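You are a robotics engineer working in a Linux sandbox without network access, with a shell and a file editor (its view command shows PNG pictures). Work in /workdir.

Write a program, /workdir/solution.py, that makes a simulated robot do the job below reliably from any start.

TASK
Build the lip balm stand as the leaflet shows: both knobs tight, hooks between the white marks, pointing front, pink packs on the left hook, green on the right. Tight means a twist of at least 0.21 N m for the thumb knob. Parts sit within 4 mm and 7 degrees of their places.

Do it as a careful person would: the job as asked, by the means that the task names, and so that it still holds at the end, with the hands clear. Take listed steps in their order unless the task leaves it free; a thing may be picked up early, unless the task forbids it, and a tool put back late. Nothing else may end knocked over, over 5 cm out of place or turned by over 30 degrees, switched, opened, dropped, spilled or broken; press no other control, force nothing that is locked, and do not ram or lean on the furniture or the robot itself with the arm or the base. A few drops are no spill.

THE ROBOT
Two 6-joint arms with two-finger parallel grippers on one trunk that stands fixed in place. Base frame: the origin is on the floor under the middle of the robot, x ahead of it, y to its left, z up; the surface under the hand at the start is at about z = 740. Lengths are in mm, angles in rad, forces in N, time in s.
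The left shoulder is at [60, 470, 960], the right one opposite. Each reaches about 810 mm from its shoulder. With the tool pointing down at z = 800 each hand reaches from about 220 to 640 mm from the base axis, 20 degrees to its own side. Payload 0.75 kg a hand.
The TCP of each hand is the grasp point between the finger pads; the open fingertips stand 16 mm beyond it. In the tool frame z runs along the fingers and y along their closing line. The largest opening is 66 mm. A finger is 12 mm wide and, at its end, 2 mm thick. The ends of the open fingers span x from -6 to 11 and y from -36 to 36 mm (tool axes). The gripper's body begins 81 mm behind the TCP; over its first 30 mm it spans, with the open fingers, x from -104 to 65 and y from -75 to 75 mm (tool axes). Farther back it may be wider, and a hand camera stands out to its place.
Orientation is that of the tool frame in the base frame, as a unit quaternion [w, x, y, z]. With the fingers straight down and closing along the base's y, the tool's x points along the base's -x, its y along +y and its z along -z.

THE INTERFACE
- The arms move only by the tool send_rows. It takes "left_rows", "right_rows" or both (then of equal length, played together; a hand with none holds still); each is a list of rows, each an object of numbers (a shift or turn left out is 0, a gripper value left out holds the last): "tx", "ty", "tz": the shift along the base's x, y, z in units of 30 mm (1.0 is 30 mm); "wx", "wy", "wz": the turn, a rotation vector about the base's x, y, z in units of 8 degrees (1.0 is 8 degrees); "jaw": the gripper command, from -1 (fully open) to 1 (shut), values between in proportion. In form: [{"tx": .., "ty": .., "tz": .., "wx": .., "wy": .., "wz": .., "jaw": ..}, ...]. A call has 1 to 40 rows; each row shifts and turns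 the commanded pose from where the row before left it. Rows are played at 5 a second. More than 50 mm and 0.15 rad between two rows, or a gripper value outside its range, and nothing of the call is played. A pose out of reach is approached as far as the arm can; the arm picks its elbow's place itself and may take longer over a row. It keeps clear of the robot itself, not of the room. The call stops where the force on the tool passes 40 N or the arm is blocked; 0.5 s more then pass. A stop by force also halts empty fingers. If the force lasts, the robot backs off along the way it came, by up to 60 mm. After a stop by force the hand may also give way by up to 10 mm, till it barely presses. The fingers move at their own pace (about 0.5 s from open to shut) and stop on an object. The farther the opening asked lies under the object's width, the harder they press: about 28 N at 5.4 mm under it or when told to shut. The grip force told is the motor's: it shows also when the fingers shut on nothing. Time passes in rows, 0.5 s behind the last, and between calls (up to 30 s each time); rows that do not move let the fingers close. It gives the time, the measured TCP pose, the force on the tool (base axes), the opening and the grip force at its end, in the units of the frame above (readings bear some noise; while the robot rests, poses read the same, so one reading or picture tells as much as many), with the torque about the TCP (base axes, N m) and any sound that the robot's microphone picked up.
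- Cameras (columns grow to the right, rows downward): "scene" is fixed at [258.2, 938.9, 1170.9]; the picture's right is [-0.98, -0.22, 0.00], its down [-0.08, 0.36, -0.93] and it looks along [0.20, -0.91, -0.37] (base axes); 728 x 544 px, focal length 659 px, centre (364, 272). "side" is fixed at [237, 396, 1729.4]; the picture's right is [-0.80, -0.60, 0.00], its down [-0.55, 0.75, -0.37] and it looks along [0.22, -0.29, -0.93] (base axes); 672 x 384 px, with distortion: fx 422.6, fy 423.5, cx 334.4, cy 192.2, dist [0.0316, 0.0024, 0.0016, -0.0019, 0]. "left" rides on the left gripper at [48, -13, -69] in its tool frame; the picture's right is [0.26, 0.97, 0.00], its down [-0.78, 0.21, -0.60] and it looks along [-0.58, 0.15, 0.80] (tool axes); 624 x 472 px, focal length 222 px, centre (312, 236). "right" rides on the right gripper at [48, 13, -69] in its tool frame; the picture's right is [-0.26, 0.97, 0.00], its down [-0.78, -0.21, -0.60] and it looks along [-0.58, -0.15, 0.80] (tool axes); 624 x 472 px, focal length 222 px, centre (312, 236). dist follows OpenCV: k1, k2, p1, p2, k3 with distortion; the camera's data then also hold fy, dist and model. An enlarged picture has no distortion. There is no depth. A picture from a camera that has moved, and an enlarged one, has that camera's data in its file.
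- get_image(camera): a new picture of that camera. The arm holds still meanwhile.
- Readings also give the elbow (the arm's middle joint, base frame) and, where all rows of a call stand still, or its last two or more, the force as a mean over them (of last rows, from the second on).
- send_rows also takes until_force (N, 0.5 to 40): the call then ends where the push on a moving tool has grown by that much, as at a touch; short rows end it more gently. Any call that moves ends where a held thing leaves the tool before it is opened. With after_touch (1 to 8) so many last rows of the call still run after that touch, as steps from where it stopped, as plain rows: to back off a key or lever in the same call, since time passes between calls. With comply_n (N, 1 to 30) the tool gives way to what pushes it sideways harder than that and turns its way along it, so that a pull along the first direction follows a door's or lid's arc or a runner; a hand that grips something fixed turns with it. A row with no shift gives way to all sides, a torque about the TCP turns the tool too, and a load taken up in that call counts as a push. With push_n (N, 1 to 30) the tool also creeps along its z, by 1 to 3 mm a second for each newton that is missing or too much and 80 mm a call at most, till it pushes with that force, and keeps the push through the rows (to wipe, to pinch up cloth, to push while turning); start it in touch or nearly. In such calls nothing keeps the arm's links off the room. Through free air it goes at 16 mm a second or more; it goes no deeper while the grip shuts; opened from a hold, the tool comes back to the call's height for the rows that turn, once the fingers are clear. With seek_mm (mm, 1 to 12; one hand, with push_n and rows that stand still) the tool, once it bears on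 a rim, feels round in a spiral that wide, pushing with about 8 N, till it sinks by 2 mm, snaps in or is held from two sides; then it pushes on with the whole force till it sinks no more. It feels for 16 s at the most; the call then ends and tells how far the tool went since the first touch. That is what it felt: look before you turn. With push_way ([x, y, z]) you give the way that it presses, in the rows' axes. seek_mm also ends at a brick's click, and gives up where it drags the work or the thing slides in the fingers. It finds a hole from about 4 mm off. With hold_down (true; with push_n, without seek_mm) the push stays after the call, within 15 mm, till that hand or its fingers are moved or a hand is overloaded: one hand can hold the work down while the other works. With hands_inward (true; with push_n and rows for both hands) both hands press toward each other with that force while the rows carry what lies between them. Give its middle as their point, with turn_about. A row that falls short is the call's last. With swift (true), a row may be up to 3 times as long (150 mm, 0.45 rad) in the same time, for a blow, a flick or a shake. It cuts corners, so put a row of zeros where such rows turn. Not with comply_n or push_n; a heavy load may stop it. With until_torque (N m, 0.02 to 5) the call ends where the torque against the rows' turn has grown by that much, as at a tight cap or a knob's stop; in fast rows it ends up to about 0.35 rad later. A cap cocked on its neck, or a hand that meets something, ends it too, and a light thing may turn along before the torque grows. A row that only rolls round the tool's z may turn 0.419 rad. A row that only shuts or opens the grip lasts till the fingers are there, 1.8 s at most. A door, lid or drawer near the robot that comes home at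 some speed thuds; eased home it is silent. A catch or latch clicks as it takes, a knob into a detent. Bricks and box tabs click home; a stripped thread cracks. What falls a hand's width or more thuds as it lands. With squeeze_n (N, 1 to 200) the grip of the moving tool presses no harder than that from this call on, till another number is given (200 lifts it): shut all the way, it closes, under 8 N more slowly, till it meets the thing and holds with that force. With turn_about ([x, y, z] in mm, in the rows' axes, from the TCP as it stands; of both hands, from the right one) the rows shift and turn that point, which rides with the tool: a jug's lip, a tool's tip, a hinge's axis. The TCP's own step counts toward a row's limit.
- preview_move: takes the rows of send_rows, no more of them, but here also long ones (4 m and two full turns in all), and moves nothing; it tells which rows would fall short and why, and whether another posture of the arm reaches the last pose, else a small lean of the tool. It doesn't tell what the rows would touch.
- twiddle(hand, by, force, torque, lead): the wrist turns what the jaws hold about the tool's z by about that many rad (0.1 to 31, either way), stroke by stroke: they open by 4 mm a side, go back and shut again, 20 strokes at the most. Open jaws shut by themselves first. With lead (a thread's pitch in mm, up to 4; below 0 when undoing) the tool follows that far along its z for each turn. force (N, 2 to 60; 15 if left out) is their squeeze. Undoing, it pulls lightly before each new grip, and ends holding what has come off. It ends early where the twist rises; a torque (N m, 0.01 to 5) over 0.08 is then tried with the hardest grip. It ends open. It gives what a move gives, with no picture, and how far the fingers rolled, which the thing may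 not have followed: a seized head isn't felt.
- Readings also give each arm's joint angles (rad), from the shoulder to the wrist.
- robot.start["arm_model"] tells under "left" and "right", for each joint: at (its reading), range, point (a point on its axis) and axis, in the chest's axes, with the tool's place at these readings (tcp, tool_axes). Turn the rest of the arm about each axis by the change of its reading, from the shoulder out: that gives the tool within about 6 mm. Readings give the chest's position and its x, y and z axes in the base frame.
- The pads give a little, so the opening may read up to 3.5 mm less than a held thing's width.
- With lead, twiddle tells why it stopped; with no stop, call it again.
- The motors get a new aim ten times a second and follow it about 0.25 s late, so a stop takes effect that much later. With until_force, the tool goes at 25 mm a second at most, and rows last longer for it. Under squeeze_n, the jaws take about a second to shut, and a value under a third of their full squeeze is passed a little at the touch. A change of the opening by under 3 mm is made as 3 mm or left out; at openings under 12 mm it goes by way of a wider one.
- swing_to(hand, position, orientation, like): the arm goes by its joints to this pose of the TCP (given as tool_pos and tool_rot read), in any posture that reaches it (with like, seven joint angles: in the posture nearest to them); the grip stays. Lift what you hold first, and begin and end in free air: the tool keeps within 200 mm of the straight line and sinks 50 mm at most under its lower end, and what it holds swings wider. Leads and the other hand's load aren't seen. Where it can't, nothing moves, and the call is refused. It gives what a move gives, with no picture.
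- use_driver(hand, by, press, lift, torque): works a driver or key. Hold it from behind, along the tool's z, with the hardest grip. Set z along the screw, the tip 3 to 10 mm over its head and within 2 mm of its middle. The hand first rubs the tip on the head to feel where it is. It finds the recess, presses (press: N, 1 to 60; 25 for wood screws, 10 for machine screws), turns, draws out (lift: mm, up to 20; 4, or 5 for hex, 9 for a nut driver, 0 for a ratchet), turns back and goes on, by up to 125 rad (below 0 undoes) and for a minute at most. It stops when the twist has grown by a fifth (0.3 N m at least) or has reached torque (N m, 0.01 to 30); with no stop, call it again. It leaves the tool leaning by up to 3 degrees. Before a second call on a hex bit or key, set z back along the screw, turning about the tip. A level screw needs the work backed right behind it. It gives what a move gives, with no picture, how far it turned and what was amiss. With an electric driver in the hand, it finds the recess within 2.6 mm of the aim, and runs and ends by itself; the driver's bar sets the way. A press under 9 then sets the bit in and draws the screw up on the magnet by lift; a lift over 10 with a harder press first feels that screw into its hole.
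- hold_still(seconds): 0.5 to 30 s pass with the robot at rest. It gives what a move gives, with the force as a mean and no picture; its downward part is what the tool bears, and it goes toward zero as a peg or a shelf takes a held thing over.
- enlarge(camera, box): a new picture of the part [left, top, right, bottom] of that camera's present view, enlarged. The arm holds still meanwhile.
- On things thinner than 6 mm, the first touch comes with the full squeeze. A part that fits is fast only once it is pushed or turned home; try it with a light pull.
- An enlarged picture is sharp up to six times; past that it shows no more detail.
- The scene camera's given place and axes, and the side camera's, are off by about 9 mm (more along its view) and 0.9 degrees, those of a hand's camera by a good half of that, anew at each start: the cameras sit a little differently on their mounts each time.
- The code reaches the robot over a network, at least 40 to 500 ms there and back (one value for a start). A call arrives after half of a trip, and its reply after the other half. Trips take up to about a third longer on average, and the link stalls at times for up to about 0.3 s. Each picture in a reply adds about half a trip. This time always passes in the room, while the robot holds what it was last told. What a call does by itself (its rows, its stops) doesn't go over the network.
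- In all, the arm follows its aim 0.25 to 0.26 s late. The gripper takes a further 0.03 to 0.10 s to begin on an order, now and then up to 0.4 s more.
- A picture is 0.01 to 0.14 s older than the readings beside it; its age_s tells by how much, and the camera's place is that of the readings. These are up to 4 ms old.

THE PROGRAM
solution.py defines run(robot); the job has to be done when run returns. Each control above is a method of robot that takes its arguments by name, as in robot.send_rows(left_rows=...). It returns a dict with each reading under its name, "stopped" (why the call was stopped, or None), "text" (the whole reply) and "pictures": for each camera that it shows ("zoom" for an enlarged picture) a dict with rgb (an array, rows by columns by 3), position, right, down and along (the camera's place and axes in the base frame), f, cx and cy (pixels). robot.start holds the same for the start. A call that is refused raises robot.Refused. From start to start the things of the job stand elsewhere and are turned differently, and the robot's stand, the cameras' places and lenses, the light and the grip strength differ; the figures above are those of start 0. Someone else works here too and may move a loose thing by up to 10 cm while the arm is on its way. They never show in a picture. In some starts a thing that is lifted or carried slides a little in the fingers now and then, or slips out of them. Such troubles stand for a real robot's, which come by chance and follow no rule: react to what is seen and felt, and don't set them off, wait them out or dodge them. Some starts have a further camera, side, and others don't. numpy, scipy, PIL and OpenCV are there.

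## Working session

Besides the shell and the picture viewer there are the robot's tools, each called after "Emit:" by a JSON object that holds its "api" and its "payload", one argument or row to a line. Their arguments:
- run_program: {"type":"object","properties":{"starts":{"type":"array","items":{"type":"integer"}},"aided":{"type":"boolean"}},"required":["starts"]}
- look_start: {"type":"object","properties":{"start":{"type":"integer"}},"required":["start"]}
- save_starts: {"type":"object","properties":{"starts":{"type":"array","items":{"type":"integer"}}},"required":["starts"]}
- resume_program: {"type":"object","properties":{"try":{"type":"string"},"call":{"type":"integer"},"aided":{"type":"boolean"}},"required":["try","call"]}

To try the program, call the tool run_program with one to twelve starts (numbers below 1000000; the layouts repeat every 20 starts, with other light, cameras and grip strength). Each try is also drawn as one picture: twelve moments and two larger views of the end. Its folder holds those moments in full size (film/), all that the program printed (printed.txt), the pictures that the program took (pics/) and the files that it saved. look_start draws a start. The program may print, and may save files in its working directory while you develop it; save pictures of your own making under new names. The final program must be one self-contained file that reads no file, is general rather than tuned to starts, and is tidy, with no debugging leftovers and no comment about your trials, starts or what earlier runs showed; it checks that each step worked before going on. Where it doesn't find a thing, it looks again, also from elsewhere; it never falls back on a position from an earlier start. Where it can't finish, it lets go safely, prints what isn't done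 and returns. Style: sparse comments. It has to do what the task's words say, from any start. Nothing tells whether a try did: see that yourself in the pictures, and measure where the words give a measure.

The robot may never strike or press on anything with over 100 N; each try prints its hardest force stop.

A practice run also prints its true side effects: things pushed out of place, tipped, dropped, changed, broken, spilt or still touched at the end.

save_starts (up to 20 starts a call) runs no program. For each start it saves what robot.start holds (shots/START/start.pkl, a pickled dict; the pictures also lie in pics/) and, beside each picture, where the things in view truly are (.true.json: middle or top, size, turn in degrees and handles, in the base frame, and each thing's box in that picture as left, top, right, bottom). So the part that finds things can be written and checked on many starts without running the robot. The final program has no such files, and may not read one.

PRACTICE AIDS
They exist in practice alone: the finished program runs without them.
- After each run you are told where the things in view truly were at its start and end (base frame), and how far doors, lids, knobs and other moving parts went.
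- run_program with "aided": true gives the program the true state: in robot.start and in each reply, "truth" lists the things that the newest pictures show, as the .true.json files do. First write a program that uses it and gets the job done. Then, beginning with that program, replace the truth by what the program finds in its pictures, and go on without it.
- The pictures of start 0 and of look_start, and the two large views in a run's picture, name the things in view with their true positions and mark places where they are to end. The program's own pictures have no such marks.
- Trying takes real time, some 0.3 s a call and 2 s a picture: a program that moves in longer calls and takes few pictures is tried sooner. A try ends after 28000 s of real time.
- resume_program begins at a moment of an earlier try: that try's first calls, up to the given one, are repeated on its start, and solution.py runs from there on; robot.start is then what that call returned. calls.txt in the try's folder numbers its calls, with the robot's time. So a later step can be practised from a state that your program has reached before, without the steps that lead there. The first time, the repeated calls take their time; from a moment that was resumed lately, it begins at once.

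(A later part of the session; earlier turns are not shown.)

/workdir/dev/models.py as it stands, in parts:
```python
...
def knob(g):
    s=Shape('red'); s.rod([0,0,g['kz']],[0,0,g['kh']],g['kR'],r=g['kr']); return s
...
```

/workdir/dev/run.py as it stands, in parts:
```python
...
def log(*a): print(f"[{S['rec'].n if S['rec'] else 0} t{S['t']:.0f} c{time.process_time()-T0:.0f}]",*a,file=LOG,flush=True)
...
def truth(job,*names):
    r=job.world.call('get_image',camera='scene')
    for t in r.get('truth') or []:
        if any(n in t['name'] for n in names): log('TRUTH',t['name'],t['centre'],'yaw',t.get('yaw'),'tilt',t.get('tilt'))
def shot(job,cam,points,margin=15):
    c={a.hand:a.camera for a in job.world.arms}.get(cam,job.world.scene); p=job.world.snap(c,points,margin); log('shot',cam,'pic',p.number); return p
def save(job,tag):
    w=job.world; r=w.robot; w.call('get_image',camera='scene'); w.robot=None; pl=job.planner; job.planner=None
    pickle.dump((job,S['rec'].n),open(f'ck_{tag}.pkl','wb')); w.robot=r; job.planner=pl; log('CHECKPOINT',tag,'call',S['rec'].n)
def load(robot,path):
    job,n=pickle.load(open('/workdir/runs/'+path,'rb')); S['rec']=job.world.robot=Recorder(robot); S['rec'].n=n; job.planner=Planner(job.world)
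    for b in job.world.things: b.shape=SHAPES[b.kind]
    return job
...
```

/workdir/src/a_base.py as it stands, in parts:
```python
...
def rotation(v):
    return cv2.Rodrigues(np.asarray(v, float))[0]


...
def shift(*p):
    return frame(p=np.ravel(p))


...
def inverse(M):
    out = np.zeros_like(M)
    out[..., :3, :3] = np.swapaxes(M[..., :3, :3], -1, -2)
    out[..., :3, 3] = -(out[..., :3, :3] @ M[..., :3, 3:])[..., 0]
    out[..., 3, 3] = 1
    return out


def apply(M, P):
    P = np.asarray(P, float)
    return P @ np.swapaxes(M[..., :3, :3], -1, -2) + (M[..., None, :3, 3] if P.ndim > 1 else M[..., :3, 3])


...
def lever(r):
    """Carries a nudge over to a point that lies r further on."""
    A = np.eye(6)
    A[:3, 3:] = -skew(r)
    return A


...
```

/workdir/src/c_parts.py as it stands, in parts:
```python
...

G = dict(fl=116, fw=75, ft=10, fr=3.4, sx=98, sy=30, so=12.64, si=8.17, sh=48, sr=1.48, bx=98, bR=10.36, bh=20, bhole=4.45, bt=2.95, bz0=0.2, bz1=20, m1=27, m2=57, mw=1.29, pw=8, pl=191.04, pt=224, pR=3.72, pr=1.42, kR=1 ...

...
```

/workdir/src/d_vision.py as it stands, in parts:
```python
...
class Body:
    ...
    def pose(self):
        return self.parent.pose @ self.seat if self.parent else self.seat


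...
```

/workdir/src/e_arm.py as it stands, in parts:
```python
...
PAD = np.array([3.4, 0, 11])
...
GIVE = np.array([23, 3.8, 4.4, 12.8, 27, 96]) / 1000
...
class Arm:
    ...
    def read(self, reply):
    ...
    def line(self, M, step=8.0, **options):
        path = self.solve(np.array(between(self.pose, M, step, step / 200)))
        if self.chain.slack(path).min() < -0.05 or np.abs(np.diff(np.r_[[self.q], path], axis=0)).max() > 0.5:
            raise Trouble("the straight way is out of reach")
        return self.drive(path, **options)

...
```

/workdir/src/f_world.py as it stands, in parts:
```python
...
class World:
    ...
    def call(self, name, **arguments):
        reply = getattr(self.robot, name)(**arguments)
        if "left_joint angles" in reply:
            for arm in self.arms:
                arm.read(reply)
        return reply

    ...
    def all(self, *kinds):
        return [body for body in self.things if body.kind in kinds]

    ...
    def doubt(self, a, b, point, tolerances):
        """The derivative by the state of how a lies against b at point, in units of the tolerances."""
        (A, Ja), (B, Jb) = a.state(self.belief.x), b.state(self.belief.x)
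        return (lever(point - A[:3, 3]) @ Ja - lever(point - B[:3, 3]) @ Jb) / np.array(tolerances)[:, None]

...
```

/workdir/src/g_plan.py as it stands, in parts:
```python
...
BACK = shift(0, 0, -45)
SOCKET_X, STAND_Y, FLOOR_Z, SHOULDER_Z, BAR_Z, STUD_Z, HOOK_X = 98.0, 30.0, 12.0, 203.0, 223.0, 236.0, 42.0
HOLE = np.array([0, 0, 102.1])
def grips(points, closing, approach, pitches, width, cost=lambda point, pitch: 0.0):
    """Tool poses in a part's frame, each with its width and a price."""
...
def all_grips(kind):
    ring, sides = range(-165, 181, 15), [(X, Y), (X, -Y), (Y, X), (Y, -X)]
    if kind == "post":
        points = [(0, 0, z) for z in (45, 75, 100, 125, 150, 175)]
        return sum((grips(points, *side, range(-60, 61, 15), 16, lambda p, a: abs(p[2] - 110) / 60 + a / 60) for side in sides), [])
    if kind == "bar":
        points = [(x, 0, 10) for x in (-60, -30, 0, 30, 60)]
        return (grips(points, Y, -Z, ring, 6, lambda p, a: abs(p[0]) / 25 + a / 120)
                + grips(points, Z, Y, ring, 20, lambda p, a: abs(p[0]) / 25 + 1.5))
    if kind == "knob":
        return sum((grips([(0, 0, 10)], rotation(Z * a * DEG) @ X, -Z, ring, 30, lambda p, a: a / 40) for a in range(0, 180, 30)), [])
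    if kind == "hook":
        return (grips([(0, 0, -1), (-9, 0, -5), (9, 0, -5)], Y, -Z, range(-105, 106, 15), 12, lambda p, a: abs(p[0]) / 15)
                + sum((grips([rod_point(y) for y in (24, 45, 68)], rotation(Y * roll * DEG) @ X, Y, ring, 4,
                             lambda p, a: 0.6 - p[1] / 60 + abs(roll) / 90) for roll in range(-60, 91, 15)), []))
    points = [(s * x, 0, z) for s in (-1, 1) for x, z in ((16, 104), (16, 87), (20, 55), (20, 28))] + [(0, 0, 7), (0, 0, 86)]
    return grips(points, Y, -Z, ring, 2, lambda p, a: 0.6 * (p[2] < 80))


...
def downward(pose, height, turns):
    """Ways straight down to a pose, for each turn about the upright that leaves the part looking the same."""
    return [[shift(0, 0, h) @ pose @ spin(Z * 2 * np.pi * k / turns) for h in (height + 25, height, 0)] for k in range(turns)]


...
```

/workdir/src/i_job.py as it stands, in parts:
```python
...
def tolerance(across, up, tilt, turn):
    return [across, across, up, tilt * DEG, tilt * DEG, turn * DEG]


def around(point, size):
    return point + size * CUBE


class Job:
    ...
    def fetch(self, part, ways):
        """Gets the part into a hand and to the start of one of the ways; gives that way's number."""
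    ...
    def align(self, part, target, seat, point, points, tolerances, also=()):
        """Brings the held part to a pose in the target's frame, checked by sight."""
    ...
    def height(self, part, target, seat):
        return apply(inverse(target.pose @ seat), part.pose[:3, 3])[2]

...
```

```bash
cd /workdir; grep -v "fingera\|grip .* 36\|grip .* 64" runs/016_start13/log.txt | cut -c1-130 | grep -v " foot q0.[6-9]" | awk '!/pic.* q0.[6-9].* z[0-2]\./'
```

```text
[11 t7 c2] plan post 2.1 left at[  0.   0. 125.] z[0. 1. 0.] y[-1.  0.  0.]
[12 t12 c2]  travel left [538. 284. 800.] err [-3.6 -0.9 -3.6 | 0.4 0.3 -0.4]
[15 t15 c2]  travel right [384. 130. 987.] err [0.2 -0.4 -3.2 | -0.0 0.2 0.2]
[15 t15 c2]  survey post True sigma [0.8 0.3 0.9 | 0.2 0.3 0.2]
[16 t17 c2]  settle left [0.5 -0.5 -0.5 | 0.2 -0.1 0.4]
[18 t17 c2]  survey post True sigma [0.8 0.2 0.8 | 0.2 0.3 0.2]
[19 t19 c2]  settle left [0.6 0.6 -0.4 | 0.2 0.2 0.1]
[21 t21 c2]  settle left [1.9 0.2 -0.7 | -0.1 -0.1 0.1]
[22 t22 c2]  grip left 0 -> 15.1
[24 t33 c3]  travel left [511.  50. 951.] err [0.4 0.0 -4.2 | 0.7 -0.0 0.4]
[26 t33 c3]   pic13 right x1.9 foot q1.00 n17 z0.6 d[-1.0 -0.9 -0.8 | 0.1 -0.1 0.0]
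[26 t33 c3]  survey post True sigma [0.7 0.4 0.2 | 0.1 0.2 0.7]
[28 t33 c3]  survey post True sigma [0.4 0.3 0.2 | 0.1 0.2 0.5]
[30 t37 c3]  settle left [0.4 0.8 -0.4 | -0.0 0.1 0.2]
[32 t37 c4]  survey post True sigma [0.4 0.3 0.2 | 0.1 0.2 0.4]
[33 t39 c4]   at [-0.1 -0.3 29.8 | 0.0 -0.1 0.1] [-12.0, 6.0, 3.5]
[33 t39 c4]   at [-0.1 -0.3 29.8 | 0.0 -0.1 0.1] [-12.0, 6.0, 3.5]
[34 t42 c4]  sink True [0.5 -1.1 0.2 | -0.2 0.0 -0.1]
[35 t42 c4] TRUTH square post [512.0, 40.0, 864.0] yaw -179.0 tilt 0
[35 t42 c4] TRUTH square post [522.0, 413.0, 748.0] yaw -101.0 tilt 90
[36 t43 c4] push 0 [-12.13, 5.78, 5.06] [0.4 -1.2 0.3 | -0.3 0.1 -0.1]
[37 t45 c4] push 10 [-3.84, 4.51, 14.77] [1.7 -2.4 -0.2 | 0.0 0.1 0.4]
[38 t47 c4] push 20 [4.84, -3.22, 22.26] [0.8 1.6 -8.4 | 1.7 0.2 1.5]
[39 t48 c4] push 30 [-2.17, -0.1, 25.01] [-0.7 8.2 -23.9 | 4.6 0.5 1.7]
[41 t50 c4] TRUTH square post [511.0, 40.0, 883.0] yaw -180.0 tilt 1
[41 t50 c4] TRUTH square post [522.0, 413.0, 748.0] yaw -101.0 tilt 90
[42 t52 c4]  grip left 26.1 -> 26.3
[47 t61 c4]  travel right [ 552. -150. 1006.] err [0.5 0.5 -0.4 | -0.0 -0.3 0.1]
[48 t61 c4]  survey post True sigma [0.2 0.2 0.2 | 0.1 0.1 0.4]
[48 t61 c4] seated [-0.1 0.1 1.0 | 0.1 0.0 1.0]
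[48 t61 c5] plan post 4.6 left at[  0.   0. 175.] z[0. 1. 0.] y[-1.  0.  0.]
[49 t67 c5]  travel left [588. 399. 805.] err [0.8 -1.3 0.5 | -0.1 -0.1 -0.3]
[50 t67 c5]  survey post True sigma [0.5 0.2 0.7 | 0.2 0.2 0.2]
[52 t70 c5]  settle left [-0.8 0.1 -0.6 | 0.2 0.3 0.5]
[53 t70 c5]  survey post True sigma [0.4 0.2 0.6 | 0.2 0.2 0.2]
[57 t74 c5]  settle left [0.3 -0.1 0.0 | -0.0 0.0 -0.2]
[58 t75 c5]  settle left [0.7 -0.3 0.3 | -0.1 -0.3 0.2]
[59 t77 c5]  grip left 0 -> 15.1
[61 t87 c5]  travel left [ 510.  247. 1003.] err [-0.1 0.1 -1.1 | 0.3 -0.4 0.1]
[63 t87 c5]   pic25 right x3.4 post q0.76 n267 z4.9 d[0.2 2.9 -0.1 | 0.3 -0.2 0.8]
[63 t87 c5]  survey post True sigma [0.2 0.2 0.1 | 0.1 0.1 0.7]
[64 t87 c5]   pic26 scene x6.0 post q0.59 n110 z2.0 d[0.0 -0.2 0.3 | 0.1 0.4 0.1]
[64 t87 c5]  survey post True sigma [0.2 0.2 0.1 | 0.1 0.1 0.5]
[66 t90 c5]  settle left [0.2 0.7 0.4 | 0.0 -0.1 -0.1]
[67 t90 c6]  survey post True sigma [0.1 0.3 0.2 | 0.1 0.1 0.4]
[68 t92 c6]   at [-0.3 -0.2 31.1 | -0.0 0.2 0.1] [-5.4, 0.8, 2.4]
[68 t92 c6]   at [-0.3 -0.2 31.1 | -0.0 0.2 0.1] [-5.4, 0.8, 2.4]
[69 t95 c6]  sink True [0.1 -0.7 -0.0 | -0.1 0.0 0.2]
[70 t95 c6] TRUTH square post [510.0, 40.0, 864.0] yaw 180.0 tilt 0
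[70 t95 c6] TRUTH square post [512.0, 236.0, 864.0] yaw -179.0 tilt 0
[71 t97 c6] push 0 [-5.52, 1.63, 4.42] [0.2 -0.8 -0.0 | -0.1 -0.0 0.2]
[72 t99 c6] push 10 [0.72, 3.32, 15.86] [1.7 -1.5 -0.3 | 0.1 -0.0 0.6]
[73 t100 c6] push 20 [-8.41, 2.84, 25.18] [1.8 2.5 -6.2 | 1.9 0.3 0.9]
[74 t102 c6] push 30 [-6.32, 1.67, 25.76] [-1.1 9.9 -23.5 | 4.6 1.0 1.5]
[76 t103 c6] TRUTH square post [510.0, 40.0, 864.0] yaw 180.0 tilt 0
[76 t103 c6] TRUTH square post [510.0, 238.0, 885.0] yaw -179.0 tilt 1
[77 t105 c6]  grip left 26.3 -> 26.3
[80 t107 c6]   pic29 scene x3.0 post q0.55 n241 z1.4 d[-0.1 0.2 0.1 | -0.0 -0.1 -0.1]
[80 t107 c6]  survey post True sigma [0.2 0.2 0.1 | 0.1 0.1 0.6]
[80 t107 c6] seated [0.1 -0.1 -0.6 | 0.3 0.2 -0.9]
[81 t107 c6] CHECKPOINT posts call 81
[81 t107 c6] plan bar 1.6 left at[ 0.  0. 10.] z[-0.3  0.  -1. ] y[0. 1. 0.]
[83 t121 c6]  travel left [326. 140. 803.] err [-1.2 -1.1 -0.5 | -0.5 0.5 0.2]
[84 t121 c7]  survey bar True sigma [0.2 0.2 0.5 | 0.1 0.2 0.2]
[88 t126 c7]  settle left [1.2 -1.4 1.5 | -0.1 0.1 0.1]
[89 t126 c7]  survey bar True sigma [0.2 0.1 0.5 | 0.1 0.2 0.2]
[92 t129 c7]  settle left [-0.3 -0.8 0.1 | -0.2 0.0 -0.2]
[94 t131 c7]  settle left [1.3 1.3 0.9 | -0.0 0.1 0.4]
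[95 t133 c7]  grip left 0 -> 5.4
[97 t139 c7]  travel left [ 509.  148. 1031.] err [-1.1 3.2 -0.4 | 0.8 -0.1 1.4]
[99 t139 c8]   pic33 right x3.1 bar q0.72 n213 z6.9 d[-0.5 0.1 -0.0 | 0.0 0.5 -0.4]
[99 t139 c8]  survey bar True sigma [0.3 0.2 0.1 | 0.0 0.3 0.1]
[100 t139 c8]   pic34 right x4.0 bar q0.72 n245 z3.4 d[-0.1 -0.0 0.0 | 0.0 0.1 -0.1]
[100 t139 c8]  survey bar True sigma [0.2 0.2 0.1 | 0.0 0.2 0.0]
[104 t145 c8]  settle left [1.0 0.2 -0.6 | -0.2 -0.1 0.0]
[105 t145 c8]   pic35 right x4.0 post q0.57 n165 z1.0 d[0.1 -0.0 -0.1 | 0.0 -0.0 0.0]
[105 t145 c8]  survey bar True sigma [0.2 0.3 0.1 | 0.0 0.2 0.1]
[106 t147 c8]   at [-0.3 0.7 22.9 | 0.6 0.3 0.4] [24.3, -14.0, 3.8]
[106 t147 c8]   at [-0.3 0.7 22.9 | 0.6 0.3 0.4] [24.3, -14.0, 3.8]
[107 t150 c8]  sink True [-0.9 -0.7 -0.3 | -0.0 -0.1 -0.1]
[108 t150 c8] TRUTH square post [510.0, 40.0, 864.0] yaw 180.0 tilt 0
[108 t150 c8] TRUTH square post [511.0, 236.0, 864.0] yaw 180.0 tilt 0
[108 t150 c8] TRUTH cross bar [510.0, 138.0, 952.0] yaw 90.0 tilt 0
[111 t154 c8]  grip left 16.4 -> 16.4
[113 t156 c8] TRUTH square post [510.0, 40.0, 864.0] yaw 180.0 tilt 0
[113 t156 c8] TRUTH square post [511.0, 236.0, 864.0] yaw 180.0 tilt 0
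[113 t156 c8] TRUTH cross bar [510.0, 139.0, 952.0] yaw 90.0 tilt 0
[114 t156 c8] CHECKPOINT bar call 114
```

```bash
cd /workdir; export OMP_NUM_THREADS=1
sed -i 's/12.0, 203.0, 223.0, 236.0/12.0, 202.0, 222.0, 236.0/' src/g_plan.py; sed -i 's/pl=191.04/pl=190.3/' src/c_parts.py
python3 - <<'E'
s=open('src/g_plan.py').read()
s=s.replace("""        return sum((grips([(0, 0, 10)], rotation(Z * a * DEG) @ X, -Z, ring, 30, lambda p, a: a / 40) for a in range(0, 180, 30)), [])""",
"""        round_ = sum((grips([(0, 0, 12.5)], rotation(Z * a * DEG) @ X, -Z, ring, 30, lambda p, a: a / 40) for a in range(0, 180, 15)), [])
        return [(pose @ shift(PAD * X), width, cost) for pose, width, cost in round_]""")
open('src/g_plan.py','w').write(s)
s=open('src/i_job.py').read()
s+='''
    def start_knob(self, knob, post):
        world, bar = self.world, self.world.all("bar")[0]
        ways = downward(shift(0, 0, BAR_Z - FLOOR_Z), 22, 3)
        seat = ways[self.fetch(knob, [post.pose @ way for way in ways])][-1]
        top = apply(post.pose, 224 * Z)
        self.align(knob, post, shift(0, 0, 18) @ seat, 0 * Z, around(top, 28), tolerance(0.5, 1, 2, 1e3), [bar])
        return seat
'''
open('src/i_job.py','w').write(s)
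s=open('src/f_world.py').read()
s=s.replace('''        return (lever(point - A[:3, 3]) @ Ja - lever(point - B[:3, 3]) @ Jb) / np.array(tolerances)[:, None]''','''        J = (lever(point - A[:3, 3]) @ Ja - lever(point - B[:3, 3]) @ Jb) / np.array(tolerances)[:, None]
        return J''')
open('src/f_world.py','w').write(s)
s=open('dev/run.py').read()
s+='''
def brief(r): return ' | '.join(l for l in r['text'].split('\\n') if not l.startswith(('left_','right_','chest','time')))
'''
open('dev/run.py','w').write(s)
E
cat > dev/lg.sh <<'E'
#!/bin/bash
grep -v "fingera\|grip .* 36\|grip .* 64" /workdir/runs/$1*/log.txt | awk '!/pic.* q0.[5-9].* z[0-3]\./' | grep -v "${2:-zzzz}" | cut -c1-${3:-170}
E
chmod +x dev/lg.sh
cat > solution.py <<'E'
import sys; sys.path.insert(0,'/workdir/dev')
from run import *
@guarded
def run(robot):
    job=load(robot,'016_start13/ck_bar.pkl'); w=job.world; foot=w.all('foot')[0]
    post=max(w.all('post'),key=lambda p:p.pose[1,3]); knob=min(w.all('knob'),key=lambda p:p.pose[1,3])
    seat=job.start_knob(knob,post); arm=knob.parent; job.seat=seat; job.knob=knob; job.post=post; save(job,'knob'); truth(job,'knob')
    for h in (12,8,4):
        arm.line(post.pose@shift(0,0,h)@seat@inverse(knob.seat),2); job.height(knob,post,seat)
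    truth(job,'knob'); shot(job,'scene',around(knob.pose[:3,3],25)); shot(job,'right',around(knob.pose[:3,3],25))
    for k in range(7):
        r=w.call('twiddle',hand=arm.hand,by=9.0,force=15,torque=0.3,lead=1.25); log(brief(r),arm.pose[:3,3].round(1),arm.width); truth(job,'knob'); shot(job,'scene',around(knob.pose[:3,3],25))
        if 'twist' in r['text'] or 'torque' in brief(r): break
E
```

```text
(no output)
```

Emit:
{"api": "resume_program", "payload": {
  "try": "016_start13",
  "call": 114,
  "aided": true
}}

```text
start 13: the program ran to its end; ended at 278 s after 50 calls; force stops 0; side effects: none; picture: runs/017_start13/film.png
truly, at the start (base frame, mm): stand foot middle [481.0, 138.0, 764.0], turned -90.0 degrees; square post middle [525.0, 284.0, 748.0], turned -88.0 degrees; square post middle [522.0, 413.0, 748.0], turned -101.0 degrees; cross bar middle [329.0, 123.0, 750.0], turned 94.0 degrees; display hook middle [526.0, -94.0, 787.0], turned -104.0 degrees; lip balm pack middle [333.0, -46.0, 801.0], turned -104.0 degrees; lip balm pack middle [376.0, -143.0, 801.0], turned -104.0 degrees; display hook middle [505.0, -175.0, 787.0], turned -104.0 degrees; lip balm pack middle [313.0, -127.0, 801.0], turned -104.0 degrees; lip balm pack middle [396.0, -61.0, 801.0], turned -104.0 degrees; thumb knob middle [371.0, 328.0, 750.0], turned -58.0 degrees; thumb knob middle [322.0, 397.0, 750.0], turned -138.0 degrees; parts block middle [441.0, -116.0, 768.0], turned -104.0 degrees; lotion pump middle [398.0, 484.0, 815.0], turned 0.0 degrees; lotion pump middle [473.0, 484.0, 815.0], turned 0.0 degrees; lotion pump middle [548.0, 484.0, 815.0], turned 0.0 degrees
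truly, at the end (base frame, mm): stand foot middle [481.0, 138.0, 764.0], turned -90.0 degrees; square post middle [510.0, 40.0, 864.0], turned 180.0 degrees; square post middle [511.0, 237.0, 864.0], turned 179.0 degrees; cross bar middle [510.0, 139.0, 952.0], turned 90.0 degrees; display hook middle [526.0, -94.0, 787.0], turned -104.0 degrees; lip balm pack middle [333.0, -46.0, 801.0], turned -104.0 degrees; lip balm pack middle [376.0, -143.0, 801.0], turned -104.0 degrees; display hook middle [505.0, -175.0, 787.0], turned -104.0 degrees; lip balm pack middle [313.0, -127.0, 801.0], turned -104.0 degrees; lip balm pack middle [396.0, -61.0, 801.0], turned -104.0 degrees; thumb knob middle [511.0, 238.0, 980.0], turned 93.0 degrees; thumb knob middle [322.0, 397.0, 750.0], turned -138.0 degrees; parts block middle [441.0, -116.0, 768.0], turned -104.0 degrees; lotion pump middle [473.0, 484.0, 815.0], turned 0.0 degrees; lotion pump middle [548.0, 484.0, 815.0], turned 0.0 degrees; stand leaflet middle [757.0, 184.0, 873.0], turned -91.0 degrees
```

```bash
cd /workdir; dev/lg.sh 017_start13 | tail -60; cat runs/017_start13/calls.txt | tail -30; wc -l src/*.py dev/*.py
```

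```text
[114 t0 c0] plan knob 1.3 left at[ 0. -3. 13.] z[ 0.  0. -1.] y[-1.  0.  0.]
[115 t162 c1]  travel left [373. 327. 809.] err [2.6 -2.2 0.9 | 0.6 0.2 -0.2]
[116 t162 c1]  survey knob True sigma [0.2 0.3 0.6 | 0.1 0.2 1.2]
[120 t167 c1]  settle left [0.6 0.3 0.4 | 0.0 0.0 0.1]
[121 t167 c1]  survey knob True sigma [0.2 0.3 0.5 | 0.1 0.2 1.3]
[125 t172 c1]  settle left [0.7 -0.6 0.3 | -0.2 -0.2 0.1]
[127 t174 c1]  settle left [-2.5 0.8 -1.7 | 0.1 0.7 -0.1]
[128 t175 c1]  grip left 0 -> 30.8
[130 t184 c1]  travel left [ 509.  237. 1031.] err [-1.0 0.2 1.3 | 0.7 -1.1 0.4]
[132 t184 c1]   pic4 right x6.0 knob q0.47 n126 z5.2 d[1.6 -0.4 0.2 | 0.4 2.1 0.5]
[132 t184 c1]  survey knob True sigma [0.3 0.3 0.1 | 0.3 0.4 1.4]
[134 t188 c1]  settle left [0.1 -0.3 -0.0 | 0.1 -0.4 0.1]
[135 t188 c2]  survey knob True sigma [0.2 0.2 0.2 | 0.3 0.3 1.3]
[136 t188 c2] CHECKPOINT knob call 136
[137 t188 c2] TRUTH thumb knob [511.0, 235.0, 989.0] yaw 179.0 tilt 1
[137 t188 c2] TRUTH thumb knob [322.0, 397.0, 750.0] yaw -138.0 tilt 0
[138 t190 c2]   at [-0.3 -0.1 8.9 | 0.3 -0.1 0.0] [4.9, -2.7, 10.4]
[139 t190 c2]   at [-0.1 -0.3 8.8 | 0.2 -0.2 -0.0] [12.7, -7.4, 16.5]
[140 t192 c2]   at [0.7 0.0 8.6 | 0.0 -0.6 0.0] [13.8, -8.9, 19.8]
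[141 t192 c2] TRUTH thumb knob [511.0, 235.0, 980.0] yaw 179.0 tilt 0
[141 t192 c2] TRUTH thumb knob [322.0, 397.0, 750.0] yaw -138.0 tilt 0
[142 t192 c2] shot scene pic 6
[143 t192 c2] shot right pic 7
[144 t224 c2] STOP twiddle the arm has no room for the strokes 
[144 t224 c2] fingers rolled: 1.623 | strokes: 5 | stopped: the arm has no room for the strokes [509.3 237.2 990.6] 30.2
[145 t224 c2] TRUTH thumb knob [511.0, 238.0, 980.0] yaw 95.0 tilt 1
[145 t224 c2] TRUTH thumb knob [322.0, 397.0, 750.0] yaw -138.0 tilt 0
[146 t224 c2] shot scene pic 8
[147 t263 c2] STOP twiddle the force on the tool changed by as much as was asked; the commanded pose is now the measured one 
[147 t263 c2] stopped: the force on the tool changed by as much as was asked; the commanded pose is now the measured one | fingers rolled: 0.035 | strokes: 1 [ 507.7  236
[148 t263 c2] TRUTH thumb knob [511.0, 238.0, 980.0] yaw 93.0 tilt 0
[148 t263 c2] TRUTH thumb knob [322.0, 397.0, 750.0] yaw -138.0 tilt 0
[149 t263 c2] shot scene pic 9
[150 t268 c2] STOP twiddle the jaws are shut, and hold nothing 
[150 t268 c2] fingers rolled: 0.0 | strokes: 0 | stopped: the jaws are shut, and hold nothing [ 508.3  236.8 1038.7] 0.0
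[151 t268 c2] TRUTH thumb knob [511.0, 238.0, 980.0] yaw 93.0 tilt 0
[151 t268 c2] TRUTH thumb knob [322.0, 397.0, 750.0] yaw -138.0 tilt 0
[152 t268 c2] shot scene pic 10
[153 t270 c2] STOP twiddle the jaws are shut, and hold nothing 
[153 t270 c2] fingers rolled: 0.0 | strokes: 0 | stopped: the jaws are shut, and hold nothing [ 508.1  236.9 1038.6] 0.0
[154 t270 c2] TRUTH thumb knob [511.0, 238.0, 980.0] yaw 93.0 tilt 0
[154 t270 c2] TRUTH thumb knob [322.0, 397.0, 750.0] yaw -138.0 tilt 0
[155 t270 c2] shot scene pic 11
[156 t273 c2] STOP twiddle the jaws are shut, and hold nothing 
[156 t273 c2] fingers rolled: 0.0 | strokes: 0 | stopped: the jaws are shut, and hold nothing [ 507.9  237.  1038.6] 0.0
[157 t273 c2] TRUTH thumb knob [511.0, 238.0, 980.0] yaw 93.0 tilt 0
[157 t273 c2] TRUTH thumb knob [322.0, 397.0, 750.0] yaw -138.0 tilt 0
[158 t273 c2] shot scene pic 12
[159 t275 c2] STOP twiddle the jaws are shut, and hold nothing 
[159 t275 c2] fingers rolled: 0.0 | strokes: 0 | stopped: the jaws are shut, and hold nothing [ 507.8  237.  1038.7] 0.0
[160 t275 c2] TRUTH thumb knob [511.0, 238.0, 980.0] yaw 93.0 tilt 0
[160 t275 c2] TRUTH thumb knob [322.0, 397.0, 750.0] yaw -138.0 tilt 0
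[161 t275 c2] shot scene pic 13
[162 t278 c2] STOP twiddle the jaws are shut, and hold nothing 
[162 t278 c2] fingers rolled: 0.0 | strokes: 0 | stopped: the jaws are shut, and hold nothing [ 507.7  237.1 1038.9] 0.0
[163 t278 c2] TRUTH thumb knob [511.0, 238.0, 980.0] yaw 93.0 tilt 0
[163 t278 c2] TRUTH thumb knob [322.0, 397.0, 750.0] yaw -138.0 tilt 0
[164 t278 c2] shot scene pic 14
135 187.6 s enlarge
136 187.8 s get_image
137 188.0 s get_image
138 189.6 s send_rows
139 190.4 s send_rows
140 191.6 s send_rows
141 191.7 s get_image
142 191.8 s enlarge
143 192.0 s enlarge
144 224.1 s twiddle
145 224.2 s get_image
146 224.3 s enlarge
147 262.6 s twiddle
148 262.7 s get_image
149 262.8 s enlarge
150 268.0 s twiddle
151 268.1 s get_image
152 268.2 s enlarge
153 270.4 s twiddle
154 270.5 s get_image
155 270.6 s enlarge
156 272.8 s twiddle
157 272.9 s get_image
158 273.0 s enlarge
159 275.2 s twiddle
160 275.3 s get_image
161 275.5 s enlarge
162 277.6 s twiddle
163 277.7 s get_image
164 277.9 s enlarge
   177 src/a_base.py
   130 src/b_shape.py
   112 src/c_parts.py
   290 src/d_vision.py
   279 src/e_arm.py
   223 src/f_world.py
   167 src/g_plan.py
   155 src/i_job.py
    45 dev/arm.py
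    73 dev/bundle.py
    38 dev/feas.py
    52 dev/fing.py
   119 dev/fit.py
    50 dev/geo.py
    44 dev/kin.py
    81 dev/models.py
    80 dev/run.py
   118 dev/shape.py
     7 dev/show.py
    55 dev/tools.py
  2295 total
```

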